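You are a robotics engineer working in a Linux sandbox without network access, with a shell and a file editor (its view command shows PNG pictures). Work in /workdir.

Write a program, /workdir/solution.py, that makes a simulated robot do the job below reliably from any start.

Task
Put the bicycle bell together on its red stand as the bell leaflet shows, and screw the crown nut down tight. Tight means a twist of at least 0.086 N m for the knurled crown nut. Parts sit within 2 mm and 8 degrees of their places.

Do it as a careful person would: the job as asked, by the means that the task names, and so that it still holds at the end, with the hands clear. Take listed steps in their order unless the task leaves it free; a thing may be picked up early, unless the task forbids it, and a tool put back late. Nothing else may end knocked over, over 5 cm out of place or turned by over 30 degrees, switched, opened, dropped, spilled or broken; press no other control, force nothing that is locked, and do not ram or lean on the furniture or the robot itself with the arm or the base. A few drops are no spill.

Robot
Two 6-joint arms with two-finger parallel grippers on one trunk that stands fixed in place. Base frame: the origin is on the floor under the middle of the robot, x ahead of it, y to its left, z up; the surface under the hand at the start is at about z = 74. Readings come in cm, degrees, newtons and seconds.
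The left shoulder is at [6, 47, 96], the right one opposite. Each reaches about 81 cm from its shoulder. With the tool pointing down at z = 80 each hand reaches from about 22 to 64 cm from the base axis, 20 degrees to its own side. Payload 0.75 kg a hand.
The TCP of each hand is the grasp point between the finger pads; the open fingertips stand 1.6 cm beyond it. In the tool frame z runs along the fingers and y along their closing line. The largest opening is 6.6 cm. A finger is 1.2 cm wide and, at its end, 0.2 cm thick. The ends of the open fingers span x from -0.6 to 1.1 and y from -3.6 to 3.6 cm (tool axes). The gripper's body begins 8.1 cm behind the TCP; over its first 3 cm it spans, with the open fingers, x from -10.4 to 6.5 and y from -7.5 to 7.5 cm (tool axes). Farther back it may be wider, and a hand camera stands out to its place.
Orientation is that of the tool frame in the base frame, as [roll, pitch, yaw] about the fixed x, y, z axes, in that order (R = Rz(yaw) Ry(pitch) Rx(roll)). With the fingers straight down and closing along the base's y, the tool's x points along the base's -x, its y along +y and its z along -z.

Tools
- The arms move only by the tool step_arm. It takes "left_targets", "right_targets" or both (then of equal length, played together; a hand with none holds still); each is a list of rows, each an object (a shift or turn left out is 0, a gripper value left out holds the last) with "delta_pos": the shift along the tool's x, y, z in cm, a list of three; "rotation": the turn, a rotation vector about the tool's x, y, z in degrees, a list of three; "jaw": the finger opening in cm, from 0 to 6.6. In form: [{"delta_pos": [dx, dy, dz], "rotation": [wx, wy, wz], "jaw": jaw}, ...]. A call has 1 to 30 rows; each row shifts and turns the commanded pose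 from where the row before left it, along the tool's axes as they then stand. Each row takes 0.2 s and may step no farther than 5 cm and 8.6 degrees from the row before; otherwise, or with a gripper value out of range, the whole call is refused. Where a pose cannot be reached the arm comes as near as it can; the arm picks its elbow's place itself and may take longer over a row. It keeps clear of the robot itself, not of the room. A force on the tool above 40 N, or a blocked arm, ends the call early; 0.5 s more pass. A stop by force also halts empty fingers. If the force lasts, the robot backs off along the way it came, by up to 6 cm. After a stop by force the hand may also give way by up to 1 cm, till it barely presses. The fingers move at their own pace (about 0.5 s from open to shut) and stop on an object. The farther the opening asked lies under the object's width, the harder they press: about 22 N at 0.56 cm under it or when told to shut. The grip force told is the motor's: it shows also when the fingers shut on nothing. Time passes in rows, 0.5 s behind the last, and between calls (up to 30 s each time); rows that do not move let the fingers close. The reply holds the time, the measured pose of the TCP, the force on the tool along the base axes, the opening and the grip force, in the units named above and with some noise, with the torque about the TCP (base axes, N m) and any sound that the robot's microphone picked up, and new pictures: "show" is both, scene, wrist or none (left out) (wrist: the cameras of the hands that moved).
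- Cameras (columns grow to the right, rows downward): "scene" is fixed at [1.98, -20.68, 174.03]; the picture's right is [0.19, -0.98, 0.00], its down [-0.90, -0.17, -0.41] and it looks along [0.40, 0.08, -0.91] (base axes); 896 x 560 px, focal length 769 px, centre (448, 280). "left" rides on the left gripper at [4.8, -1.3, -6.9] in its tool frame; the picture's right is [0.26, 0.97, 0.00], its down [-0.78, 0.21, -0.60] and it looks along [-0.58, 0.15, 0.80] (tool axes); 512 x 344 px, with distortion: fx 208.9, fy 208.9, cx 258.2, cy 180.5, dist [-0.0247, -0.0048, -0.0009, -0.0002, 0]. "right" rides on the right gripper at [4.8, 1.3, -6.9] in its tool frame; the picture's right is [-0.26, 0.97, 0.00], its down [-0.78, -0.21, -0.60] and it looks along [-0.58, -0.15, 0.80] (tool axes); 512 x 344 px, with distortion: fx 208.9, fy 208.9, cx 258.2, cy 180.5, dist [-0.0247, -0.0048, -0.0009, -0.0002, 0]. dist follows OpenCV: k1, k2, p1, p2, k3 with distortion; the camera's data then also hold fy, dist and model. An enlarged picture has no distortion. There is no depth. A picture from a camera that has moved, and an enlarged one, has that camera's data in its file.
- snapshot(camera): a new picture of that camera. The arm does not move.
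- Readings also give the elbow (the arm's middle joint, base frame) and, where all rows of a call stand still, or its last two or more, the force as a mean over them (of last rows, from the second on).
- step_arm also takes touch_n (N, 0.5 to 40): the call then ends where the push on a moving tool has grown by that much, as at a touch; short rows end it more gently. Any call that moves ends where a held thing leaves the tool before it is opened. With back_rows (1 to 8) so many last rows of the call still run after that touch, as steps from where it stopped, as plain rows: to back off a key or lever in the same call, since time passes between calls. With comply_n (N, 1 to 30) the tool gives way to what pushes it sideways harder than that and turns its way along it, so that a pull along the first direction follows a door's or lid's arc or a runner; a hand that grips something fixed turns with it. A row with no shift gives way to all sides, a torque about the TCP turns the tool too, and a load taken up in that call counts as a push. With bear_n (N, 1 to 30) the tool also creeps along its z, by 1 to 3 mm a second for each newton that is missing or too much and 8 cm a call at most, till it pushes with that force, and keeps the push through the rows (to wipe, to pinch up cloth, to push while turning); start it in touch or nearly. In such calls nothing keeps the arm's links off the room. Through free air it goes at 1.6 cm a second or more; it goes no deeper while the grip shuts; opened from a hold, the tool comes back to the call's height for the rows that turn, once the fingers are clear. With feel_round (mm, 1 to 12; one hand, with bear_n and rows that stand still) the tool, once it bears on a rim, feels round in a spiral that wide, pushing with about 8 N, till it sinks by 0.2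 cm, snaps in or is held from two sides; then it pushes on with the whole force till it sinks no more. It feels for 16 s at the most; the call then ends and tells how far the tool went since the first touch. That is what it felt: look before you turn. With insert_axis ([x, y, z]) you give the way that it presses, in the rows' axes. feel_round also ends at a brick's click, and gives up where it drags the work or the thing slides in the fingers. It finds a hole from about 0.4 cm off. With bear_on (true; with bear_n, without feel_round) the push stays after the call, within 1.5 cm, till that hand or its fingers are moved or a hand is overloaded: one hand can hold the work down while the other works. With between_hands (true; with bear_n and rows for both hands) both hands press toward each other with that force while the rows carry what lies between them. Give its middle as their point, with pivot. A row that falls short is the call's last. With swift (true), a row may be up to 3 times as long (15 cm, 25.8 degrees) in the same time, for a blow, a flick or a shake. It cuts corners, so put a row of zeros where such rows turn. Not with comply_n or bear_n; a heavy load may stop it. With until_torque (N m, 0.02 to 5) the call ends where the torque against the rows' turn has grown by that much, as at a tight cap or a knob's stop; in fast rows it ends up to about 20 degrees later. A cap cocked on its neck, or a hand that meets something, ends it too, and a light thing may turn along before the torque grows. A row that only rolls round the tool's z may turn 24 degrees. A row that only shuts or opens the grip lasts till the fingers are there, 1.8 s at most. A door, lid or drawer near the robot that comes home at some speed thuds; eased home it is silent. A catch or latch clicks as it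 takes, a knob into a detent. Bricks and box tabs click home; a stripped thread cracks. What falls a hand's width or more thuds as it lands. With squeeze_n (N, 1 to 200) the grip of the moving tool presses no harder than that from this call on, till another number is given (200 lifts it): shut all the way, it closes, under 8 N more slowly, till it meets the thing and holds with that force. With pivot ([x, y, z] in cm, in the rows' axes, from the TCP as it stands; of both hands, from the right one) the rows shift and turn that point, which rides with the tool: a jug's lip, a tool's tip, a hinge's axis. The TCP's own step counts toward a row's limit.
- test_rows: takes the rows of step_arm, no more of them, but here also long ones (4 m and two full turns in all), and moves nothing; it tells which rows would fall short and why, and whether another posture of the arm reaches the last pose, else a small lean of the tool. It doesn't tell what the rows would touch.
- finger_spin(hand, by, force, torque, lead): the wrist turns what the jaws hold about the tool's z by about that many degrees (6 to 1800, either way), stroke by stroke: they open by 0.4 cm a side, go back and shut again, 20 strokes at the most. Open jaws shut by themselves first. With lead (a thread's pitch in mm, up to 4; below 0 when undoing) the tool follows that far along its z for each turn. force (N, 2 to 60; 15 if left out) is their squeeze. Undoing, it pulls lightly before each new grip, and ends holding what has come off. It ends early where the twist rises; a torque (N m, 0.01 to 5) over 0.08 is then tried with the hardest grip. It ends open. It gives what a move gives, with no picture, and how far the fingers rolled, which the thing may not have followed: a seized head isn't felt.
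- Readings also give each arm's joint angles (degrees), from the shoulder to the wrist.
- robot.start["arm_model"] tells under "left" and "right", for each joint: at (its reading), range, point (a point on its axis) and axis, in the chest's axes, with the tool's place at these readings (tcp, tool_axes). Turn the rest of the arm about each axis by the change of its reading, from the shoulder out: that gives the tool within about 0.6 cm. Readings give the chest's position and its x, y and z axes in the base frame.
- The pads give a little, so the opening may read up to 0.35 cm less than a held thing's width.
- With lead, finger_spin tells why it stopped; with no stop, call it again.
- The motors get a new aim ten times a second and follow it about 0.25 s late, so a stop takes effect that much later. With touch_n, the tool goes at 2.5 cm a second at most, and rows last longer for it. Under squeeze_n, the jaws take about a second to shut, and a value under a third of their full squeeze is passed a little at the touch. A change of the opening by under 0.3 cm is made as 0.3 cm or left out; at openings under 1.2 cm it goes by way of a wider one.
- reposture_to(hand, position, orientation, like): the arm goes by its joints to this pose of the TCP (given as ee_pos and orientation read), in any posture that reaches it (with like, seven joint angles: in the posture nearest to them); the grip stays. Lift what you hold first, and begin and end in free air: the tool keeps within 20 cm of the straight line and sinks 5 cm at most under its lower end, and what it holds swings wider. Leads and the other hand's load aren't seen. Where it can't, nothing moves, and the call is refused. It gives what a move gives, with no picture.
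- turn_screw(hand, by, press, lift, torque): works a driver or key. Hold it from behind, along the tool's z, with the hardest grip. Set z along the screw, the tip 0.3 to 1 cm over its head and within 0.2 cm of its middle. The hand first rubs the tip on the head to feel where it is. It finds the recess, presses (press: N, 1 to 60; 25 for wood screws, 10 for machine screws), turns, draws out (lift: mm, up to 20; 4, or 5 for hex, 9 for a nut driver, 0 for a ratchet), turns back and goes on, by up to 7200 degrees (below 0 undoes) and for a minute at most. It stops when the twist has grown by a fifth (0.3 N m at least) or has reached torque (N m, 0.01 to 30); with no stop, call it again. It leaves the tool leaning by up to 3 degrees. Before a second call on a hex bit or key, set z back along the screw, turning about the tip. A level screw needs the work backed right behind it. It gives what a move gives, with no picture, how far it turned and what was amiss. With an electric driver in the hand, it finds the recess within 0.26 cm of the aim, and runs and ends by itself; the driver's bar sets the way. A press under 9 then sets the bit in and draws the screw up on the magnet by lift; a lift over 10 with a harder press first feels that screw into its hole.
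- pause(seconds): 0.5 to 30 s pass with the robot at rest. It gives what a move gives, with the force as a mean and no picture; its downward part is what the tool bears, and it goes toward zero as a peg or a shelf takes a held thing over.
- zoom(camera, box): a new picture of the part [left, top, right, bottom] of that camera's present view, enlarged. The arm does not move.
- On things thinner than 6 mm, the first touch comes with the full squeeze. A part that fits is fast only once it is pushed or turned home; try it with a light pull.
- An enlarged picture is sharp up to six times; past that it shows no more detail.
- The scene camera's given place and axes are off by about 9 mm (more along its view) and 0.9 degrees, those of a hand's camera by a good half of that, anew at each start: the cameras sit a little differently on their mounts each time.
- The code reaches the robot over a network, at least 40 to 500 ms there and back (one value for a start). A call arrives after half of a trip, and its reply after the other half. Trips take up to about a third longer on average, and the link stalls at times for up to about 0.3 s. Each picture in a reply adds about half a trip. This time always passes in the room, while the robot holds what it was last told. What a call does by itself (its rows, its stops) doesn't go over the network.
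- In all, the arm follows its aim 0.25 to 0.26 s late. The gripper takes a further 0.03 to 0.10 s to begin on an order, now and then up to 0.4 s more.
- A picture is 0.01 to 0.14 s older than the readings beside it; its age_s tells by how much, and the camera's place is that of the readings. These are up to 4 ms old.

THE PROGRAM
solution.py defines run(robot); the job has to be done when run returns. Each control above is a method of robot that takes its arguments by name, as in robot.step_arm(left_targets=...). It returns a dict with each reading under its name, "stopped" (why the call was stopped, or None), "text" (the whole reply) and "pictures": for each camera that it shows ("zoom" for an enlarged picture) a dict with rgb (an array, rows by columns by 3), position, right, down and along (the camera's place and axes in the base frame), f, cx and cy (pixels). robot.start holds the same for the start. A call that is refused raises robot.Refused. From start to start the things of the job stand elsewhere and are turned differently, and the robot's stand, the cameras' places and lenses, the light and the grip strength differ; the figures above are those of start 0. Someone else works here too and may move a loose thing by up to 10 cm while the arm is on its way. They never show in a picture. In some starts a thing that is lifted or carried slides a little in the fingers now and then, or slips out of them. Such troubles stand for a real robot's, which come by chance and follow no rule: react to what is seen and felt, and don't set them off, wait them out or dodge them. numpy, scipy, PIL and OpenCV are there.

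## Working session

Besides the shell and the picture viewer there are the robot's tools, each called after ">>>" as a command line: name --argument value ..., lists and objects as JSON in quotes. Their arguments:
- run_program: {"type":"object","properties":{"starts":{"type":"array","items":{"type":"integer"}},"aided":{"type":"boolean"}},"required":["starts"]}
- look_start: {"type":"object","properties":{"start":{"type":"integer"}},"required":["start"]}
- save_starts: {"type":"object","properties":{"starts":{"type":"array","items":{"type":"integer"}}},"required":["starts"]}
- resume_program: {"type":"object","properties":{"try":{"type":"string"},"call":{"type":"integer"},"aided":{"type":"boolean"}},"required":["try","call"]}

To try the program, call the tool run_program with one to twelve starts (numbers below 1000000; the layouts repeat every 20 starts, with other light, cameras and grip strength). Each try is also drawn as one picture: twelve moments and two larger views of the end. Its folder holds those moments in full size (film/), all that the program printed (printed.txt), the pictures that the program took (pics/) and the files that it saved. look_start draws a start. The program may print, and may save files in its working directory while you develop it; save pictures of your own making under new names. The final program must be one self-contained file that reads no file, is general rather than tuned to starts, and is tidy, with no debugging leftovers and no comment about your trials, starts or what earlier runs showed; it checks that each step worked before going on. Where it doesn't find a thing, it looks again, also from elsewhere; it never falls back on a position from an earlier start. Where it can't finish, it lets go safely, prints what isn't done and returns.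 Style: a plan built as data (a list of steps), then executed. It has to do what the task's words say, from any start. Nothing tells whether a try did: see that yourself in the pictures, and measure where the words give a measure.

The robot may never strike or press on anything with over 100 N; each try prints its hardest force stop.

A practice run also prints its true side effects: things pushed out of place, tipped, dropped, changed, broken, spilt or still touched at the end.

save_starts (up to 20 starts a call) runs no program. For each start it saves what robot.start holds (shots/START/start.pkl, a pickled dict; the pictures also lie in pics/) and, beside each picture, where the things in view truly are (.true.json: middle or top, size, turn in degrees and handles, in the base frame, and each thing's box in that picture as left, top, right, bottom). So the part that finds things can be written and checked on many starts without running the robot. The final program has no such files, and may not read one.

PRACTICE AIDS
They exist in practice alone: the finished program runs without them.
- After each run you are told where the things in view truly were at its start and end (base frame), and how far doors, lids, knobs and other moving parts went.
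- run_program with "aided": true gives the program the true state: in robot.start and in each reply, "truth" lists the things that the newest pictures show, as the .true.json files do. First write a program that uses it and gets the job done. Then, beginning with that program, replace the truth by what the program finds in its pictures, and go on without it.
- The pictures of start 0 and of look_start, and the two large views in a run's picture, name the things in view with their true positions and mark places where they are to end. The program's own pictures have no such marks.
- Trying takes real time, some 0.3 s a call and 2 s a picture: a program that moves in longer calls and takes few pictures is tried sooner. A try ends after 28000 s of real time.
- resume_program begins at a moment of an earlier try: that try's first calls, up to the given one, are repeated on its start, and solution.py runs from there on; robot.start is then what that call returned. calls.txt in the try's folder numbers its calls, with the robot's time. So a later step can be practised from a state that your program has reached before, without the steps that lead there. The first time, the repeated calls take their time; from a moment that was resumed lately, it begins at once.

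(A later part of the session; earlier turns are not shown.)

```bash
cd /workdir && cat dev/arm.py dev/kit.py
```

```text
# ---------------------------------------------------------------- the gripper

# The hand's frame has the tool's axes and lies midway between the fingertips.
TIPS = pose((0.36, 0, 1.6))
WIDEST = 6.6
# A finger's sections: distance behind the tip, then its back, front, inner and outer face.
FINGER = np.array([(0.0, -0.5, 0.5, -0.01, 0.16), (3.0, -1.63, 1.05, 0.31, 1.55), (4.5, -2.2, 1.33, 0.47, 2.24),
                   (5.6, -2.6, 2.45, 0.4, 2.5), *((behind, -3.0, 2.7, 0.2, 2.6) for behind in (7.0, 8.2, 9.7))])
# The body and the camera: back, front, half width, and distance behind the tips.
BODY = ((-10.8, 6.2, 7.5, 9.7), (3.0, 6.4, 2.8, 7.6))


def finger_sections(jaw, side):
    return np.array([[(x, side * (jaw / 2 + y), -behind) for x, y in
                      ((back, inner), (front, inner), (front, outer), (back, outer))[::side]]
                     for behind, back, front, inner, outer in FINGER[::-1]])


def fingers(jaw, sections=len(FINGER)):
    stacks = [finger_sections(jaw, side)[-sections:] for side in (1, -1)]
    return join([loft([*stack, np.tile(stack[-1].mean(0), (4, 1))], 0) for stack in stacks])


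def gripper_corners(jaw):
    body = [(x, y, -behind) for back, front, half, behind in BODY for x in (back, front) for y in (-half, half)]
    return np.r_[finger_sections(jaw, 1)[-2:].reshape(-1, 3), finger_sections(jaw, -1)[-2:].reshape(-1, 3), body]


def gripper_distance(points, narrow, wide):
    """How far points of the hand's frame lie from the gripper while its jaws move between two openings."""
    x, y, z = points[..., 0], np.abs(points[..., 1]), points[..., 2]
    back, front, inner, outer = (np.interp(-z, FINGER[:, 0], column) for column in FINGER.T[1:])
    distance = np.maximum.reduce([z, 0.93 * (back - x), x - front,
                                  narrow / 2 + inner - y, 0.9 * (y - wide / 2 - outer)])
    for back, front, half, behind in BODY:
        distance = np.minimum(distance, np.maximum.reduce([z + behind, back - x, x - front, y - half]) - 0.3)
    return distance


# ---------------------------------------------------------------- the arms

# The middle of the area that both hands reach, at the height of a board on the table, in the base frame.
WORKPLACE = np.array([44.0, 0.0, 74.9])


class Setback(Exception):
    """A step did not go as planned."""


def joint_rates(forward, q, pivot):
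    """The step about the pivot that one degree of each joint makes."""
    here = forward(q)
    return np.transpose([gap(moved, here, pivot) / 0.01 for moved in forward(q + 0.01 * np.eye(6))])


class Chain:
    """An arm as its motors read it. Tool poses are given from the shoulder, along the chest's axes."""

    LOW, HIGH = np.array([-150, -60, 27, -100, 14, -165]), np.array([150, 66, 160, 100, 120, 165])
    SOFTNESS, FRICTION = np.array([0, 1.4, 0.7, 4.0, 2.1, 10]), np.array([0.18, 0.28, 0.28, 0.11, 0.3, 0.15])
    # A joint that doesn't slide still creeps towards its aim, with these time constants in seconds.
    CREEP = np.array([18, 46, 14, 40, 45, 100])
    # Points along the upper front edge of the robot's own pedestal.
    PEDESTAL = np.array([(11.5, y, -12.4) for y in range(-12, 13)])

    def __init__(self, start, hand):
        model = start['arm_model'][hand]
        shoulder, elbow, wrist = np.array(model['point'])[[1, 3, 5]]
        links = np.diff([shoulder, elbow, wrist, model['tcp']], axis=0)
        self.upper, self.fore, self.last = np.linalg.norm(links, axis=1)
        self.bend = np.degrees(np.arccos(unit(elbow - shoulder)[2])) - model['at'][1]
        self.root = pose(np.round(start['chest position'], 1) + shoulder)

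    def forward(self, q):
        waist, shoulder, elbow, roll, pitch, spin = np.moveaxis(q, -1, 0)
        return (about(2, waist) @ about(1, shoulder + self.bend) @ pose(UP * self.upper) @ about(1, elbow - self.bend)
                @ pose(UP * self.fore) @ about(2, roll) @ about(1, pitch) @ about(2, spin) @ pose(UP * self.last))

    def backward(self, tool):
        x, y, z = np.moveaxis(tool[..., :3, 3] - self.last * tool[..., :3, 2], -1, 0)
        span, waist, lean = np.sqrt(x * x + y * y + z * z), np.arctan2(y, x), np.arctan2(np.hypot(x, y), z)
        rise, fall = (np.arccos(np.clip((a * a + span * span - b * b) / (2 * a * span), -1, 1))
                      for a, b in ((self.upper, self.fore), (self.fore, self.upper)))
        w = np.swapaxes(about(2, np.degrees(waist)) @ about(1, np.degrees(lean + fall)), -1, -2) @ tool
        angles = [waist, lean - rise, rise + fall, np.arctan2(w[..., 1, 2], w[..., 0, 2]),
                  np.arccos(np.clip(w[..., 2, 2], -1, 1)), np.arctan2(w[..., 2, 1], -w[..., 2, 0])]
        return np.degrees(np.stack(angles, axis=-1)) + [0, -self.bend, self.bend, 0, 0, 0]

    def allows(self, q):
        """Whether the joints are within their ranges and the gripper is clear of the pedestal."""
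        hand = self.forward(q) @ TIPS
        edge = (self.PEDESTAL - hand[..., None, :3, 3] * (1, 0, 1)) @ hand[..., :3, :3]
        return np.all((q > self.LOW) & (q < self.HIGH), axis=-1) & (gripper_distance(edge, 0, WIDEST).min(-1) > 0.2)

    def holding(self, q):
        """The aim that just bears the arm's weight, and how far it may stray before friction lets a joint slide."""
        def height(q):
            elbow = self.upper * np.cos(np.radians(q[..., 1] + self.bend))
            return 0.384 * elbow + apply(self.forward(q), (-0.5, 0, -13.5))[..., 2]

        lift = (height(q[..., None, :] + 0.01 * np.eye(6)) - height(q)[..., None]) / 0.01 * self.SOFTNESS
        return q + lift, self.FRICTION + 0.7 * np.abs(lift)


class Arm:
    """One arm, seen in the world frame: the stand's, with its origin on the board under the bell.

    The joints' offsets and the places of shoulder and camera are learnt from pictures of the stand."""

    DOUBT = np.array([2, 0.5, 0.5, 4, 2.5, 2.5, 0.5, 0.5, 0.6, 0.7, 0.7, 0.7, 10, 10, 1, 0.3, 0.3, 1])

    def __init__(self, robot, hand):
        self.robot, self.hand, self.side = robot, hand, 1 if hand == 'left' else -1
        self.chain, self.signs = Chain(robot.start, hand), np.array([-self.side, 1, 1, -self.side, 1, -self.side])
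        self.read(robot.start)
        self.aim = self.q.copy()
        self.lens = robot.start['pictures'][hand]
        self.given_mount = inverse(self.chain.root @ self.chain.forward(self.q)) @ camera_pose(self.lens)
        self.palm = inverse(self.given_mount) @ TIPS
        self.given_root, self.sightings = pose(-WORKPLACE) @ self.chain.root, []
        self.errors, self.covariance = np.zeros(18), np.diag(self.DOUBT ** 2)
        self.world, self.load, self.held, self.width = pose(), None, None, None

    def read(self, reply):
        """Merges the readings of the joints and of the tool's pose, both of which are rounded."""
        axes = Rotation.from_euler('xyz', reply[f'{self.hand}_orientation'], degrees=True).as_matrix()
        tool = inverse(self.chain.root) @ pose(reply[f'{self.hand}_ee_pos'], axes)
        q = np.delete(reply[f'{self.hand}_joint angles'], 2) * self.signs
        weight = np.array([4, 4, 4, 0.8, 0.8, 0.8])
        rates = joint_rates(self.chain.forward, q, tool[:3, 3]) * weight[:, None]
        misfit = gap(tool, self.chain.forward(q), tool[:3, 3]) * weight
        self.q = q + np.linalg.solve(rates.T @ rates + np.eye(6), rates.T @ misfit)
        self.jaw, self.squeeze, self.reply = reply[f'{self.hand}_width'], reply[f'{self.hand}_grip_force'], reply
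        self.time = reply['t']  #D

    # Calibration

    def links(self, errors):
        """The shoulder in the world and the camera on the tool."""
        return (self.world @ nudge(errors[12:], self.given_root[:3, 3]) @ self.given_root,
                nudge(errors[6:12], self.given_mount[:3, 3]) @ self.given_mount)

    def camera_at(self, q, errors=None):
        errors = self.errors if errors is None else errors
        root, mount = self.links(errors)
        return root @ self.chain.forward(q + errors[:6]) @ mount

    def hand_at(self, q):
        return self.camera_at(q) @ self.palm

    def joints_for(self, hand):
        root, mount = self.links(self.errors)
        return self.chain.backward(inverse(root) @ hand @ inverse(mount @ self.palm)) - self.errors[:6]

    def joints_on_from_here(self, hands):
        q = self.joints_for(hands)
        if np.abs(q - self.q).max() > 180:
            raise Setback('the wrist cannot turn so far')
        return q

    def wrench(self, point, spin):
        """The hand with the last joint's axis through a point, leaning from the vertical no more than it must."""
        x, y, _ = point - self.shoulder
        hands = (spun(np.degrees(np.arctan2(y, x)), point) @ about(1, 180 - np.arange(25)) @ about(2, spin)
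                 @ pose(-UP * TIPS[2, 3]) @ self.links(self.errors)[1] @ self.palm)
        return hands[np.argmax(self.joints_for(hands)[:, 2] > 40)]

    def strain(self, hands):
        """How ill the arm's posture suits fine work at these poses; infinite where it can't reach."""
        q = self.joints_for(hands)
        _, _, elbow, roll, pitch, spin = np.moveaxis(q, -1, 0)
        excess = np.maximum([(62 - elbow) / 14, (45 - elbow) / 4, np.abs(roll) / 60, (36 - pitch) / 14,
                             (pitch - 105) / 10, (np.abs(spin) - 152) / 10], 0)
        return np.where(self.chain.allows(q), np.sum(excess ** 2, axis=0), np.inf)

    def obliquity(self, hands):
        """The angle from the vertical at which the camera sees the fingertips."""
        return np.degrees(np.arccos(hands[..., 2, :3] @ unit(inverse(self.palm)[:3, 3])))

    @property
    def shoulder(self):
        return self.links(self.errors)[0][:3, 3]

    @property
    def pose(self):
        return self.hand_at(self.q)

    @property
    def twist(self):
        """The torque that works against a clockwise turn of the tool."""
        return -self.chain.forward(self.q)[:3, 2] @ self.reply[f'{self.hand}_moment']

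    def doubt(self, q, pivot):
        """The covariance of a thing's pose, as this camera would see it."""
        here = self.camera_at(q)
        rates = np.transpose([gap(self.camera_at(q, self.errors + 0.01 * e), here, pivot) / 0.01 for e in np.eye(18)])
        return rates @ self.covariance @ rates.T + WOBBLE

    def learn(self, view, match, pivot):
        """Takes in where a picture shows the stand."""
        weight = np.linalg.cholesky(inverse(inverse(match.information + 1e-3 * np.eye(6)) + WOBBLE)).T
        self.sightings.append((view.q, inverse(match.pose) @ view.camera, weight))
        joints = np.array([q for q, _, _ in self.sightings])

        def misfit(errors):
            pairs = zip(self.sightings, self.camera_at(joints, errors))
            return np.concatenate([errors / self.DOUBT]
                                  + [weight @ gap(seen, camera, pivot) for (_, seen, weight), camera in pairs])

        result = least_squares(misfit, self.errors, loss='soft_l1', f_scale=3, max_nfev=12)
        self.errors, self.covariance = result.x, inverse(result.jac.T @ result.jac + np.diag(0.01 / self.DOUBT ** 2))
        note('learn', self.hand, match.score, gap(self.sightings[-1][1], view.camera, pivot), gap(self.sightings[-1][1], self.camera_at(view.q), pivot))  #D

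    # Pictures

    def picture(self, point, span):
        """An enlarged picture that shows about this many cm around the point, from top to bottom."""
        camera, lens = self.camera_at(self.q), self.lens
        local, size = apply(inverse(camera), point), np.array(lens['rgb'].shape[1::-1]) / 2
        half = size * np.clip(lens['f'] * span / local[2] / (2 * size[1]), 1 / 6, 1)
        middle = np.clip([lens['cx'], lens['cy']] + lens['f'] * local[:2] / local[2], half, 2 * size - half)
        reply = self.robot.zoom(camera=self.hand, box=np.r_[middle - half, middle + half].tolist())
        view = View(reply['pictures']['zoom'], camera)
        view.q, view.hand = self.q, self.pose
        view.fingers = fingers(self.jaw).at(view.hand)
        record(self, view)  #D
        return view

    # Motion

    def rows(self, aims):
        poses = self.chain.forward(np.array([self.aim, *aims]))
        return [{'delta_pos': step[:3, 3].round(4).tolist(), 'rotation': turn_vector(step[:3, :3]).round(4).tolist()}
                for step in inverse(poses[:-1]) @ poses[1:]]

    def send(self, aims, jaw=None, **options):
        rows = self.rows(aims)
        if jaw is not None:
            rows[0]['jaw'] = float(np.clip(jaw, 0, WIDEST))
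        for first in range(0, len(rows), 30):
            self.read(self.robot.step_arm(**{f'{self.hand}_targets': rows[first:first + 30]}, **options))
            self.aim = aims[:first + 30][-1]
            trace(self)  #D
            if self.reply['stopped']:
                reason = self.reply['stopped']
                self.halt()
                raise Setback(reason)

    def take_aim(self, aim):
        """Sets the commanded pose outright, whereas rows only move it on from wherever it is."""
        tool = self.chain.root @ self.chain.forward(aim)
        angles = Rotation.from_matrix(tool[:3, :3]).as_euler('xyz', degrees=True)
        try:
            reply = self.robot.reposture_to(hand=self.hand, position=tool[:3, 3].tolist(), orientation=angles.tolist(),
                                            like=np.insert(aim * self.signs, 2, 0).tolist())
        except self.robot.Refused:
            note('   refused')  #D
            reply = self.robot.step_arm(**{f'{self.hand}_targets': self.rows(np.linspace(self.aim, aim, 4)[1:])})
        self.read(reply)
        self.aim = aim
        trace(self)  #D

    def halt(self):
        """Aims so that the joints creep no further."""
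        self.take_aim(self.chain.holding(self.q)[0])
        self.wait(0.5)

    def follow(self, path, speed=1.0, **options):
        """Moves through the joint angles of a path, starting and ending gently and aiming ahead of the friction."""
        corners = np.array([self.q, *path])
        path = np.concatenate([np.linspace(a, b, int(np.abs(b - a).max() / 2) + 2)
                               for a, b in zip(corners, corners[1:])])
        tools = self.chain.forward(path)
        steps = inverse(tools[:-1]) @ tools[1:]
        strides = np.maximum.reduce([np.linalg.norm(steps[:, :3, 3], axis=1) / 3.0,
                                     np.linalg.norm(turn_vector(steps[:, :3, :3]), axis=1) / 6.0,
                                     np.abs(np.diff(path, axis=0)).max(1) / 7.5])
        length = np.r_[0, np.cumsum(1e-9 + strides)]
        count = int(length[-1] / speed + 4.5)
        pace = np.minimum(np.minimum(np.arange(count) + 0.5, np.arange(count)[::-1] * 0.8 + 0.3), 3)
        marks = length[-1] * np.r_[0, 0, np.cumsum(pace)] / pace.sum()
        path = np.transpose([np.interp(marks, length, column) for column in path.T])
        aims, play = self.chain.holding(path)
        lead = self.aim - aims[0]
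        for k, travel in enumerate(path[np.minimum(np.arange(len(path)) + 2, len(path) - 1)] - path):
            lead = np.clip(lead + np.clip(10 * travel, -0.7, 0.7), -0.88 * play[k], 0.88 * play[k])
            aims[k] += lead
        self.send(aims, **options)

    def shift(self, goal, speed=0.2, **options):
        """A short straight move."""
        self.follow(self.joints_on_from_here(between(self.pose, goal, 4)), speed, **options)

    def grip(self, jaw, **options):
        self.send([self.aim] * 3, jaw, **options)

    def spin(self, angle, pace, **options):
        """Turns the last joint alone, by so many degrees a row, and tells whether nothing stopped it."""
        try:
            self.send(np.linspace(self.aim, self.aim + angle * np.eye(6)[5], int(abs(angle) / pace) + 2)[1:], **options)
        except Setback:
            return False
        return True

    def error(self, target, point):
        return gap(target, self.pose, apply(self.pose, point))

    def slide(self, target):
        """A short quick move, good to about a millimetre."""
        goal = self.joints_on_from_here(target)
        aim, play = self.chain.holding(goal)
        self.take_aim(aim + np.clip(8 * (goal - self.q), -0.92 * play, 0.92 * play))
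        self.wait(0.5)

    def creep(self, error, point):
        """Aims within the friction of the big joints, so that a point of the hand slowly makes up an error."""
        rates = joint_rates(self.hand_at, self.q, apply(self.pose, point))
        aim, play = self.chain.holding(self.q)
        scatter = np.linalg.norm(inverse(rates) * np.repeat([0.02, 0.11], 3), axis=1)
        push = np.maximum(0.9 * play - 1.1 * scatter, 0.02)[:3]
        weight = np.array([100, 100, 35])
        system = np.r_[weight[:, None] * rates[:3, :3] * push * 4 / self.chain.CREEP[:3], 0.25 * np.eye(3)]
        aim[:3] += push * lsq_linear(system, np.r_[weight * np.clip(error[:3], -0.12, 0.12), 0, 0, 0], (-1, 1)).x
        self.take_aim(aim)

    def wait(self, seconds):
        self.read(self.robot.pause(seconds=seconds))
        trace(self)  #D

    def settle(self, target, across, along, point=(0, 0, 0), slides=4, rounds=50):
        """Brings a point of the hand to within these distances of its target, sideways and in height; returns the miss.

        Each new aim jolts the wrist a little, so an aim is kept for as long as it helps."""
        self.wait(0.5)
        last = -np.inf
        t0, aims = self.time, 0  #D
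        for _ in range(rounds):
            error = self.error(target, point)
            side, height, angle = np.linalg.norm(error[:2]), abs(error[2]), np.linalg.norm(error[3:])
            miss = (side / 0.03) ** 2 + height / 0.05
            if slides and (side > max(across, 0.16) or height > max(along, 0.25) or angle > 1.0):
                self.slide(target)
                slides, last = slides - 1, -np.inf
            elif side < across and height < along and last < np.inf:
                break
            elif miss < last - 0.15:
                self.wait(1.5)
                last = miss
            else:
                self.creep(error, point)
                last = np.inf
                aims += 1  #D
        note('   settled', _, 'slides left', slides, 'aims', aims, 's', int(self.time - t0), error)  #D
        return np.linalg.norm(self.error(target, point)[:3])


# ---------------------------------------------------------------- the kit

BOARD, TABLE = (-14.0, 12.0, -26.0, 26.0), -0.9
BELL = np.array([0.0, 0.0, 7.0])
FOOT_TOP, PLATE = 1.98, 6.21
LEVER_PIN, GEAR_PIN, SPRING_PIN, EAR_PIN = (-1.7, -0.8), (-0.1, 1.5), (0.9, -1.6), (0.12, 1.02)

FOOT = soft_box(-4.5, 4.5, -6.5, 6.5, 0.0, FOOT_TOP, 0.27)
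CRADLE = join([soft_box(x, x + 0.79, y, y + 1.58, 1.7, 5.19, 0.25) for x in (-1.49, 0.7) for y in (-5.79, 4.21)])
HANDLEBAR = lathe([(0, -6.39), (1.06, -6.39), (1.06, 6.39), (0, 6.39)], count=32).at(pose((0, 0, 4.33)) @ about(0, 90))
BASE = join([lathe([(0, 5.92), (2.7, 5.92), (2.7, PLATE), (0, PLATE)], count=48),
             loft([[(*(2.55 * a), PLATE), (*(2.55 * a), 6.51), (*(2.7 * a), 6.51), (*(2.7 * a), PLATE)]
                   for a in circle(40, -94, 176)]),
             pin(0.53, PLATE, 6.49, 0), pin(0.38, 6.49, 8.75, 0.05), pin(0.245, 8.75, 9.7, 0.105),
             pin(0.2, PLATE, 7.08, 0.08, LEVER_PIN), pin(0.2, PLATE, 7.08, 0.08, GEAR_PIN),
             pin(0.35, PLATE, 6.45, 0, SPRING_PIN), pin(0.15, 6.45, 7.07, 0.07, SPRING_PIN)])
STAND = FOOT + CRADLE + HANDLEBAR + BASE
# Room left for the leaflet and whatever else stands behind the board.
SURROUNDINGS = join([box(0, 0.5, -50, -6, 0, 33).at(pose((16.2, 0, TABLE)) @ about(1, 36)),
                     box(21, 30, -6, 16, 4.5, 5), box(16, 30, 16, 45, 4.5, 5)])
# The board has a peg for each of these parts. The camera looks for them there first.
HOMES = {'gear': spun(8.2, (-8.55, 11.5, 0.6)), 'pinion': spun(12.9, (-8.55, 19, 0.8)),
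         'rotor': spun(90, (-0.53, 12.5, 0.8)),
         'first ring': pose((-0.25, 20, 0.8)), 'second ring': pose((6.6, 20, 0.8))}
BLOCKS = box(-10.5, -6.05, -15.34, -10.8, 0, 0.9) + box(-8.8, -6.23, -20.26, -19.68, 0, 0.9)
PEGS = join([pin(0.6, 0, 0.8, 0, (3.0, -20.55)), pin(0.21, 0.8, 1.14, 0, (3.0, -20.55)),
             *(pin(0.55, 0, home[2, 3], 0, home[:2, 3]) for home in HOMES.values())])
# The heights of the table, the board, the blocks and the stand's foot.
LEVELS = np.array([TABLE, 0, 0.9, FOOT_TOP])

# Each part has its origin where its bore meets its underside.
LEVER_OUTLINE = [(2.5, -0.43), (2.5, 0.43), (0.56, 0.43), (0.47, 1.05), (0.14, 1.35), (-0.2, 1.09), (-0.28, 0.46),
                 (-0.49, 0.15), *teeth(191.9 + 4.83 * np.arange(-2, 3), 4.83, 2.24, 2.37, 0.8, 0.25), (-0.27, -0.43)]
LEVER = join([prism(LEVER_OUTLINE, 0, 0.24, (0, 0)), tube(0.26, 0.435, 0.24, 0.67),
              pin(0.15, 0.24, 0.85, 0.07, EAR_PIN), soft_box(2.3, 3.79, -0.47, 0.51, 0, 1.5, 0.23)])
SPRING = join([tube(0.245, 0.35, 0, 0.29, (-1, 0)), tube(0.245, 0.35, 0, 0.29, (1, 0)),
               pin(0.26, -0.57, 0.57, 0).at(pose((0, 0, 0.3)) @ about(1, 90)).weighted(np.array([0.3, 0]))])
GEAR = cog(22, 0.226, 0.838, 0.935, 0.76, 0.3, 0.5).at(pose((0, 0, 0.3))) + tube(0.226, 0.45, 0, 0.3).weighted(0.2)
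PINION = cog(14, 0.407, 0.565, 0.662, 0.74, 0.29, 0.62)
WING = soft_box(0.59, 2.04, -0.48, 0.48, 0, 0.25, 0.06) + pin(0.18, 0.25, 0.85, 0.07, (1.5, 0))
ROTOR = bush(0.41, 0.675, 0.99) + WING + WING.at(spun(180))
RING = bush(0.27, 0.65, 0.4)
NUT = join([cog(20, 0.25, 0.739, 0.803, 0.73, 0.42, 0.905),
            lathe(circle(6, 0, 90) * (0.725, 0.33) + (0, 0.905), count=20, crease=0)])
DOME = lathe([(0.27, 2.1), (2.0, 1.5), (2.77, 0.5), (2.77, 0), (2.89, 0),
              *(circle(12, 0, 88.1) ** (0.7, 1) * (2.89, 1.75) + (0, 0.45)), (0.27, 2.1), (2.0, 1.5)], count=64)
# The dome mirrors its surroundings, so its outline counts for less than its rim and its hole.
DOME.weights[(DOME.edges[:, :2, 2].max(1) > 0.5) & (DOME.edges[:, :2, 2].max(1) < 2.09)] *= 0.3
DOME.weights[np.linalg.norm(DOME.edges[:, :2, :2], axis=2).max(1) < 0.3] *= 5


def all_round(count):
    return np.arange(count) * 360 / count


def pinches(centre, width, yaws, rolls=(0,), cost=0.0):
    """Grips on a part at a point, as (pose of the hand, width, cost). With no yaw the jaws close along the part's y."""
    hands = (spun(np.array(yaws), centre)[:, None, None, None] @ about(0, np.array(rolls))[:, None, None]
             @ about(1, all_round(60))[:, None] @ pose(np.outer((-0.25, 0, 0.25), (1, 0, 0))))
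    costs = cost + (wrap(np.array(rolls), 90)[:, None, None] / 8) ** 2 + np.array([0.25, 0, 0.25])
    costs = np.broadcast_to(costs, hands.shape[:4])
    return [(hand, width, each) for hand, each in zip(hands.reshape(-1, 4, 4), costs.ravel())]


class Part:
    """A part of the bell: its shape, how it can be held and where it is thought to be.

    It looks the same in so many turns about its z, and may swing about that by these angles unnoticed. Its bore opens
    at its mouth, and the jaws open by the slack to let it go. Its clarity is the share of its edges that show for sure
    on the bell. Its spot is the point under it where it last was."""

    def __init__(self, name, mesh, turns, grips, swings=(), mouth=(0, 0, 0), slack=0.6, clarity=0.35):
        self.name, self.mesh, self.turns, self.swings = name, mesh, turns, swings
        self.mouth, self.slack, self.clarity = np.array(mouth, float), slack, clarity
        self.grips, self.widths, self.costs = (np.array(column) for column in zip(*grips))
        # The camera can't see a mouth that lies behind the fingers.
        self.costs += 3 * np.maximum(-apply(inverse(self.grips), self.mouth)[:, 0] - 1, 0) ** 2
        self.grudges, self.cloud = np.zeros(len(grips)), mesh.cloud(0.14)
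        self.middle = (self.cloud.min(0) + self.cloud.max(0)) / 2
        self.radius = np.linalg.norm(self.cloud - self.middle, axis=1).max()
        self.twins = about(2, all_round(turns))
        self.pose, self.spot, self.sketchbook = HOMES.get(name), np.zeros(3), None

    def under(self, where):
        return np.r_[apply(where, self.middle)[:2], apply(where, self.cloud)[:, 2].min()]

    def likelihood(self, where):
        """A small bonus for lying upright, and a penalty for standing on end."""
        height = apply(where, self.middle)[..., 2] - apply(where, self.cloud)[..., 2].min(-1)
        return 0.05 * where[..., 2, 2] - 0.6 * (np.maximum(height - self.middle[2], 0) / self.radius) ** 2

    def shun(self, grip):
        """Makes a grip that has failed, and those like it, less attractive."""
        likeness = np.sum(self.grips[:, :3, :3] * self.grips[grip, :3, :3], axis=(1, 2)) - 3
        self.grudges = 0.8 * self.grudges + 2.5 * np.exp(4 * likeness)

    def nearest_twin(self, where, other):
        twins = where @ self.twins
        return twins[np.argmax(np.sum(twins[:, :3, :3] * other[:3, :3], axis=(1, 2)))]

    def apart(self, a, b):
        """How unlike two poses of the part look, in degrees, with a millimetre counting as two."""
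        step = gap(self.nearest_twin(a, b), b, apply(b, self.middle))
        return np.linalg.norm(step[3:]) + 20 * np.linalg.norm(apply(a, self.middle) - apply(b, self.middle))


def make_parts():
    ring = pinches((0, 0, 0.14), 1.3, all_round(24))
    coil = pinches((0, 0, 0.28), 0.52, (0, 180), (-18, -6, 0, 6, 18, 60, 72, 84, 90, 96, 108, 120))
    # Taken by its ends, the spring swings round unless the fingertips lie along the axes of its eyes.
    eyes = [(hand @ pose(0.22 * UP), width, cost)
            for hand, width, cost in pinches((0, 0, 0.145), 2.7, (90, 270), cost=-2) if abs(hand[2, 2]) < 0.15]
    # A finger that brushes a wing turns the rotor in the grip.
    wings = (WING + WING.at(spun(180))).cloud(0.14)
    hub = [grip for grip in pinches((0, 0, 0.55), 1.35, np.add.outer((0, 180), range(-45, 46, 9)).ravel())
           if gripper_distance(apply(inverse(grip[0]), wings), 1.25, 1.35).min() > 0.12]
    return {part.name: part for part in (
        Part('lever', LEVER, 1, pinches((3.05, 0.02, 0.6), 0.98, (0, 180))
             + pinches((3.05, 0.02, 0.75), 1.49, (90, 270), cost=0.5)),
        Part('spring', SPRING, 2, coil + eyes, slack=0.4, clarity=0.26),
        Part('gear', GEAR, 22, pinches((0, 0, 0.48), 1.87, all_round(22))),
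        Part('pinion', PINION, 14, pinches((0, 0, 0.26), 1.32, all_round(28))),
        Part('rotor', ROTOR, 2, hub, swings=range(12, 180, 12)),
        Part('first ring', RING, 24, ring), Part('second ring', RING, 24, ring),
        Part('dome', DOME, 24, pinches((0, 0, 0.27), 5.78, all_round(24)), mouth=(0, 0, 2.1)),
        Part('nut', NUT, 20, pinches((0, 0, 0.42), 1.6, all_round(20))))}
```

```bash
cd /workdir && cat dev/find.py dev/room.py dev/cal.py
```

```text
# ---------------------------------------------------------------- finding parts

def sphere(count):
    z, angle = 1 - (2 * np.arange(count) + 1) / count, np.arange(count) * np.pi * (3 - 5 ** 0.5)
    return np.c_[np.sqrt(1 - z * z)[:, None] * np.c_[np.cos(angle), np.sin(angle)], z]


def righting(ups):
    """The turns that bring these directions to the vertical."""
    axes = unit(np.cross(ups, UP) + (1e-9, 0, 0))
    return pose(np.zeros_like(ups), turn(axes * np.degrees(np.arccos(np.clip(ups[..., 2:], -1, 1)))))


class Sketchbook:
    """The ways in which a part may lie, and short strokes along its edges as they show from all sides."""

    SIDES, STROKES = sphere(160), 56

    def __init__(self, part):
        ups = np.r_[[UP], sphere(90)] if part.turns < 3 else np.insert(circle(13, 0, 180)[:, ::-1], 1, 0, axis=1)
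        lying = righting(ups) @ pose(-part.middle)
        heights = apply(lying, part.cloud)[..., 2]
        stable = np.ptp(heights, axis=1) < min(3.6, 1.5 * part.radius + 0.8)
        lying = (pose(np.outer(-heights.min(1), UP)) @ lying)[stable]
        yaws = all_round(int(np.clip(16 * part.radius, 24, 48)))
        self.poses = (about(2, yaws[yaws < 360 / (2 if part.turns == 2 else 1)])[:, None] @ lying).reshape(-1, 4, 4)
        self.middle, self.bonus, self.strokes = part.middle, 0.3 * part.likelihood(self.poses), []
        blank = {'rgb': np.zeros((300, 300, 3), np.uint8), 'f': 3000 / part.radius, 'cx': 150, 'cy': 150}
        view = View(blank, pose())
        for turned in inverse(righting(-self.SIDES)):
            view.camera = pose(part.middle) @ turned @ pose(-25 * UP)
            points, normals, weight, edge, _ = view.outline(part.mesh, spacing=5)
            outward = (normals * np.sign(np.sum(normals * (view.project(points)[0] - 150), 1))[:, None]) @ (1, 1j)
            weight = weight / np.sqrt(np.exp(-np.abs(outward[:, None] - outward) ** 2 / 0.2) @ weight)
            bearing = np.angle(outward / np.sqrt(weight @ outward ** 2 + 1e-9) * (1 - 1j))
            order = np.argsort(np.round(4 * bearing), kind='stable')
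            marks = (np.arange(self.STROKES) + 0.5) / self.STROKES * weight.sum()
            chosen = order[np.searchsorted(np.cumsum(weight[order]), marks)]
            along = unit(np.diff(part.mesh.edges[edge[chosen], :2], axis=1)[:, 0])
            self.strokes.append(np.r_[points[chosen], points[chosen] + 0.05 * along])
        self.strokes = np.array(self.strokes)

    def shadows(self, eye):
        """For each pose, where the strokes show on the level it lies on, and in which of eight directions they run."""
        sides = np.argmax((apply(inverse(self.poses), eye) - self.middle) @ self.SIDES.T, axis=1)
        points = apply(self.poses, self.strokes[sides])
        start, end = np.split((eye + (points - eye) * eye[2] / (eye[2] - points[..., 2:]))[..., :2], 2, axis=1)
        x, y = np.moveaxis(end - start, -1, 0)
        return start, np.round(np.arctan2(y, x) * 8 / np.pi).astype(int) % 8


def edge_maps(view, spot, count, pixel, cover):
    """How clearly edges of eight directions show on the level around a spot, in cells of two pixels."""
    ticks = pixel * np.arange(-2 * count, 2 * count + 1)
    pixels, depth = view.project(spot + np.stack(np.meshgrid(ticks, ticks, 0, indexing='ij'), -1)[:, :, 0])
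    pixels, shrink = pixels.astype(np.float32), pixel * view.f / np.median(depth)
    smooth = cv2.GaussianBlur(np.sqrt(view.rgb.astype(np.float32) + 8), (0, 0), 0.7 * max(shrink, 1))
    flat = cv2.remap(smooth, pixels, None, cv2.INTER_LINEAR, borderMode=cv2.BORDER_REPLICATE)
    bare = cv2.remap(np.uint8(~view.mask(cover.over(spot[2] + 0.25))), pixels, None, cv2.INTER_NEAREST)
    bare = cv2.erode(bare, np.ones((7, 7), np.uint8))
    gx, gy = np.gradient(flat, axis=(0, 1))
    maps = []
    for c, s in circle(16)[:8]:
        across, along = np.linalg.norm(gy * c - gx * s, axis=2), np.linalg.norm(gx * c + gy * s, axis=2)
        clear = np.maximum(across - 1.1 * along, 0) ** 2
        clear = cv2.dilate(bare * clear / (clear + 0.04), np.ones((3, 3), np.uint8))
        maps.append((cv2.GaussianBlur(clear, (0, 0), 0.6) - 0.8 * cv2.GaussianBlur(clear, (0, 0), 12))[::2, ::2])
    return np.array(maps, np.float32)


def scan(view, part, spot, reach, pixel, cover):
    """The poses in which a part may lie on the level around a spot, with their merits, the best first."""
    if part.sketchbook is None:
        part.sketchbook = Sketchbook(part)
    points, directions = part.sketchbook.shadows(view.eye - spot)
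    cells, steps = np.round(points / pixel / 2).astype(int), int(reach / pixel / 2)
    margin = np.abs(cells).max()
    maps = edge_maps(view, spot, margin + steps, pixel, cover)
    windows = sliding_window_view(maps, (2 * steps + 1,) * 2, axis=(1, 2))
    merits, places = [], []
    for direction, cell in zip(directions, cells + margin):
        quarters = windows[direction.reshape(4, -1), *cell.T.reshape(2, 4, -1)].mean(1)
        total = np.prod(np.maximum(quarters, 0) + 0.02, axis=0)
        merits.append(total.max() ** 0.25)
        places.append((*np.divmod(total.argmax(), len(total)), steps))
    poses = pose(spot + (np.array(places) - steps) * 2 * pixel) @ part.sketchbook.poses
    merits = np.array(merits) + part.sketchbook.bonus
    order = np.argsort(-merits)
    return merits[order], poses[order]


def rating(match):
    return (match.score - 0.1) * match.count ** 0.5


def recognise(view, part, spot, reach, cover):
    """The best merit of a part near a spot in a close picture, and its likeliest poses."""
    merits, poses = scan(view, part, spot, reach, 0.025, cover)
    guesses, matches = [], []
    for guess in poses[:300]:
        if len(guesses) < 8 and all(part.apart(guess, other) > 25 for other in guesses):
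            guesses.append(guess)
            match = Match(guess)
            for spread in ((0.06, 0.06, 0.3, 7, 7, 5), (0.03, 0.03, 0.3, 4, 4, 3)):
                match = fit([view], part.mesh, match.pose, np.array(spread), cover, apply(match.pose, part.middle))
            matches.append(match)
    return merits[0], [match.pose for match in sorted(matches, key=rating, reverse=True)[:4]]


def reconcile(views, covers, part, guess, tilt):
    """The pose near a guess that suits pictures from several sides, each a little off, and its match in each."""
    stray, matches = sigmas(0.08, 0.08, 0.08, tilt / 4, tilt / 4, 1), []
    for doubt in (sigmas(0.2, 0.2, 0.4, tilt, tilt, 4), sigmas(0.2, 0.2, 0.2, tilt / 2, tilt / 2, 2)):
        belief, matches = Belief(guess, doubt), []
        for view, cover in zip(views, covers):
            matches.append(best_fit(view, part.mesh, belief.pose, belief.covariance + stray, 1, 2, cover=cover))
            if matches[-1].score > 0.15:
                belief.take(matches[-1], stray)
        guess = belief.pose
    return guess, matches


# ---------------------------------------------------------------- keeping clear

DOWN = about(1, 180)
ATTITUDES = np.array([about(2, yaw) @ about(1, pitch) @ about(0, roll) @ DOWN for yaw in range(0, 360, 15)
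                      for pitch in range(-45, 46, 9) for roll in range(-30, 31, 10)])


def floor(points, margin=0.1):
    x, y = points[..., 0], points[..., 1]
    on_board = (x > BOARD[0] - margin) & (x < BOARD[1] + margin) & (y > BOARD[2] - margin) & (y < BOARD[3] + margin)
    return np.where(on_board, 0.0, TABLE)


def ground(points):
    """The height of what lies under points: the bell's base, the stand's foot, the board or the table."""
    x, y, z = np.moveaxis(np.abs(points), -1, 0)
    over_base, over_foot = (np.hypot(x, y) < 2.6) & (z > 5), (x < 4.3) & (y < 6.3) & (z > 1)
    return np.select([over_base, over_foot], [PLATE, FOOT_TOP], floor(points, -0.2))


def headroom(hands, jaw):
    """For each pose of the hand, how far the gripper stays over board and table."""
    corners = apply(hands, gripper_corners(jaw))
    return np.min(corners[..., 2] - floor(corners) - np.repeat([0, 0.3], [16, 8]), axis=-1)


class Room:
    """What the hands have to keep clear of, as named clouds of points."""

    def __init__(self):
        rim = np.array([(BOARD[i], BOARD[j], 0) for i, j in ((0, 2), (1, 2), (1, 3), (0, 3))])
        self.clouds = {'base': BASE.cloud(0.14), 'stand': (FOOT + CRADLE + HANDLEBAR).cloud(0.5),
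                       'supports': (BLOCKS + PEGS).cloud(0.3), 'surroundings': SURROUNDINGS.cloud(2.0),
                       'rim': np.linspace(rim, np.roll(rim, 1, axis=0), 150).reshape(-1, 3)}

    def put(self, part, where):
        part.pose = where
        if where is None:
            self.clouds.pop(part.name, None)
        else:
            self.clouds[part.name], part.spot = apply(where, part.cloud), part.under(where)

    def points(self, skip=()):
        return np.concatenate([cloud for name, cloud in self.clouds.items() if name not in skip])

    def clearance(self, hands, narrow, wide, skip=()):
        """For each pose of the hand, how near the gripper comes to anything."""
        points, places = self.points(skip), hands[:, :3, 3]
        points = points[np.linalg.norm(points - places.mean(0), axis=1) < 22 + np.ptp(places, axis=0).max()]
        distances = gripper_distance(apply(inverse(hands), points), narrow, wide)
        return np.minimum(headroom(hands, wide), distances.min(1, initial=9))

    def load_clearance(self, hands, load, skip=()):
        """For each pose of the hand, how near the points that it carries come to anything."""
        points = apply(hands, load)
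        distance = cKDTree(self.points(skip)).query(points, distance_upper_bound=3)[0]
        return np.minimum(distance, points[..., 2] - floor(points)).min(1)

    def route(self, arm, goal, jaw):
        """Joint angles that lead to the goal, rising as little as keeps the hand and its load clear."""
        start, best = arm.pose, (-np.inf, None)
        for rise in (0, 2, 4, 7, 11, 16):
            ends = []
            for end in (start, goal):
                height = min(rise, max(20 - end[2, 3], 0))
                inward = unit((arm.shoulder - end[:3, 3]) * (1, 1, 0)) * max(height - 4, 0) * 0.4
                ends.append(arm.joints_for(between(end, pose(UP * height + inward) @ end, 4)))
            up, down = ends[0], ends[1][::-1]
            across = np.linspace(up[-1], down[0], int(np.abs(down[0] - up[-1]).max() / 4) + 6)
            path = np.r_[up, across, down, arm.joints_for(goal)[None]]
            hands = arm.hand_at(path)
            room = self.clearance(hands, min(jaw, arm.jaw), max(jaw, arm.jaw))
            if arm.load:
                room = np.minimum(room, self.load_clearance(hands, apply(arm.held, arm.load.cloud[::6])))
            away = np.minimum(*(np.linalg.norm(hands[:, :3, 3] - end[:3, 3], axis=1) + min(there, 0.4) - 0.2
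                                for end, there in ((start, room[0]), (goal, room[-1]))))
            spare = np.min(room - np.minimum(away * np.where(away > 0, 0.4, 1), 2.0)) - 3 * np.any(path[:, 2] < 16)
            if spare > best[0]:
                best = spare, path
            if spare >= 0:
                break
        if best[0] < 0: note('   tight route', best[0])  #D
        return best[1]

    def go(self, arm, goal, jaw=None):
        if goal is None:
            raise Setback('there is no room for the hand')
        arm.follow(self.route(arm, goal, arm.jaw if jaw is None else jaw), 0.7 if arm.load else 1.0, jaw=jaw)
        arm.halt()

    def vantage(self, arm, point, distance, cost, margin=1.5):
        """The cheapest free pose from which the camera sees the point between the open fingers."""
        eye = inverse(arm.palm)[:3, 3]
        hands = pose(point) @ ATTITUDES @ pose(-eye - distance * unit((0.6, 0, 0.9) - eye))
        joints = arm.joints_for(hands)
        allowed = arm.chain.allows(joints)
        hands, joints = hands[allowed], joints[allowed]
        order = np.argsort(cost(unit(apply(hands, eye) - point), joints))
        for first in range(0, len(order), 20):
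            batch = hands[order[first:first + 20]]
            free = batch[self.clearance(batch, WIDEST, WIDEST) > margin]
            if len(free):
                return free[0]
        return None

    def park(self, arm):
        self.go(arm, arm.hand_at(np.array([3.0 * arm.side, -20, 112, 0, 88, 0])), WIDEST)


# ---------------------------------------------------------------- calibration

# Views of the stand: its distance from the camera, and the wrist's three angles.
STAND_VIEWS = ((25, 0, 70, 0), (22, 0, 50, -50), (21, 25, 75, -110), (20, 0, 75, -160), (20, -25, 60, -60),
               (19, 0, 35, 20), (19, 25, 65, 70), (18, -15, 70, 150), (30, 0, 100, 90))


def red_patches(view):
    """The places where the stand may be, by the red patches of a picture, the likeliest first."""
    red, green, blue = cv2.GaussianBlur(view.rgb, (0, 0), 1.5).astype(float).transpose(2, 0, 1)
    redness = np.minimum(red - 3 * green + 2 * blue, red - green) / (red + green + blue + 30)
    found = []
    for level in (0.02, 0.04, 0.07, 0.11, 0.16):
        mask = cv2.morphologyEx((redness > level).astype(np.uint8), cv2.MORPH_CLOSE, np.ones((11, 11), np.uint8))
        for contour in cv2.findContours(mask, cv2.RETR_EXTERNAL, cv2.CHAIN_APPROX_SIMPLE)[0]:
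            middle, size, _ = cv2.minAreaRect(view.on_level(contour[:, 0], 1.7)[:, :2].astype(np.float32))
            found.append((np.linalg.norm(np.sort(size) - (9.5, 13.5)), np.array([*middle, 0])))
    places = []
    for misfit, place in sorted(found, key=lambda item: item[0]):
        if misfit < 7 and np.linalg.norm(place) < 25 and all(np.linalg.norm(place - other) > 1.5 for other in places):
            places.append(place)
    return places[:3]


def find_stand(arm):
    """Looks down at the table till the stand is recognised, and ties the arm to it."""
    for waist, shoulder, elbow, pitch in ((-57, 25, 55, 108), (-45, 20, 62, 115), (-35, 15, 70, 105), (-45, 5, 80, 85)):
        arm.follow([np.array([waist * arm.side, shoulder, elbow, 0, pitch, 0])], jaw=WIDEST)
        arm.halt()
        wide = arm.picture(apply(arm.camera_at(arm.q), (0, 0, 30)), 60)
        for place in red_patches(wide):
            view = arm.picture(place + 4 * UP, 24)
            match = best_fit(view, STAND, pose(place), np.diag([0.6, 0.6, 1, 3, 3, 3]) ** 2, 0.5, 8, cover=view.fingers,
                             pivot=place + 4 * UP)
            note('stand?', place, match.score)  #D
            if match.score > 0.38:
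                arm.learn(view, match, BELL)
                return
    raise Setback('the red stand was not found')


def see_stand(arm, cover=None, span=13, tries=6):
    view = arm.picture(BELL - 2.5 * UP, span)
    cover = view.fingers if cover is None else view.fingers + cover
    return view, best_fit(view, STAND, pose(), arm.doubt(arm.q, BELL), 0.45, tries, cover=cover, pivot=BELL)


def calibrate(arm, room):
    find_stand(arm)
    for distance, roll, pitch, spin in STAND_VIEWS:
        wish = np.array([roll * arm.side, pitch, spin * arm.side])
        goal = room.vantage(arm, BELL - 2 * UP, distance,
                            lambda _, q: np.linalg.norm((q[:, 3:] - wish) * (1, 1, 0.5), axis=1), margin=3)
        if goal is not None:
            room.go(arm, goal)
            view, match = see_stand(arm)
            show(view, STAND.at(match.pose), 'stand %.2f' % match.score)  #D
            if match.score > 0.38:
                arm.learn(view, match, BELL)
    if len(arm.sightings) < 6:
        raise Setback('the stand was not seen well enough')


def find_fingertips(arm, room):
    """Measures where the fingers are from the camera, with the bare board behind them."""
    for y in (17, 10, 22):
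        spot = np.array([-3.0, y * arm.side, 0])
        room.go(arm, room.vantage(arm, spot, 17, lambda sight, q: np.abs(q[:, 5]) / 200 - sight[:, 2]))
        seen = []
        for jaw in (2.0, WIDEST):
            arm.grip(jaw)
            view = arm.picture(apply(arm.pose, (-0.6, 0, -0.8)), 6.5 if jaw > 3 else 4)
            seen.append((view, arm.jaw))
        step, covariance = np.zeros(6), np.diag([0.4, 0.4, 0.5, 0.6, 0.6, 0.6]) ** 2
        scores = []
        for view, jaw in seen[::-1] + seen:
            view.camera = inverse(arm.palm)
            belief = Belief(nudge(step, np.zeros(3)), covariance)
            match = best_fit(view, fingers(jaw, 2), belief.pose, covariance + 1e-5 * np.eye(6), 0.8, 6)
            scores.append(match.score)
            belief.take(match, 1e-5 * np.eye(6))
            step, covariance = gap(belief.pose, pose(), np.zeros(3)), belief.covariance
            show(view, fingers(jaw, 2).at(belief.pose), 'fingers %.2f' % match.score)  #D
        note('fingers', step, scores)  #D
        if min(scores[2:]) > 0.65:
            arm.palm = arm.palm @ belief.pose
            return
    raise Setback('the fingertips were not seen well enough')
```

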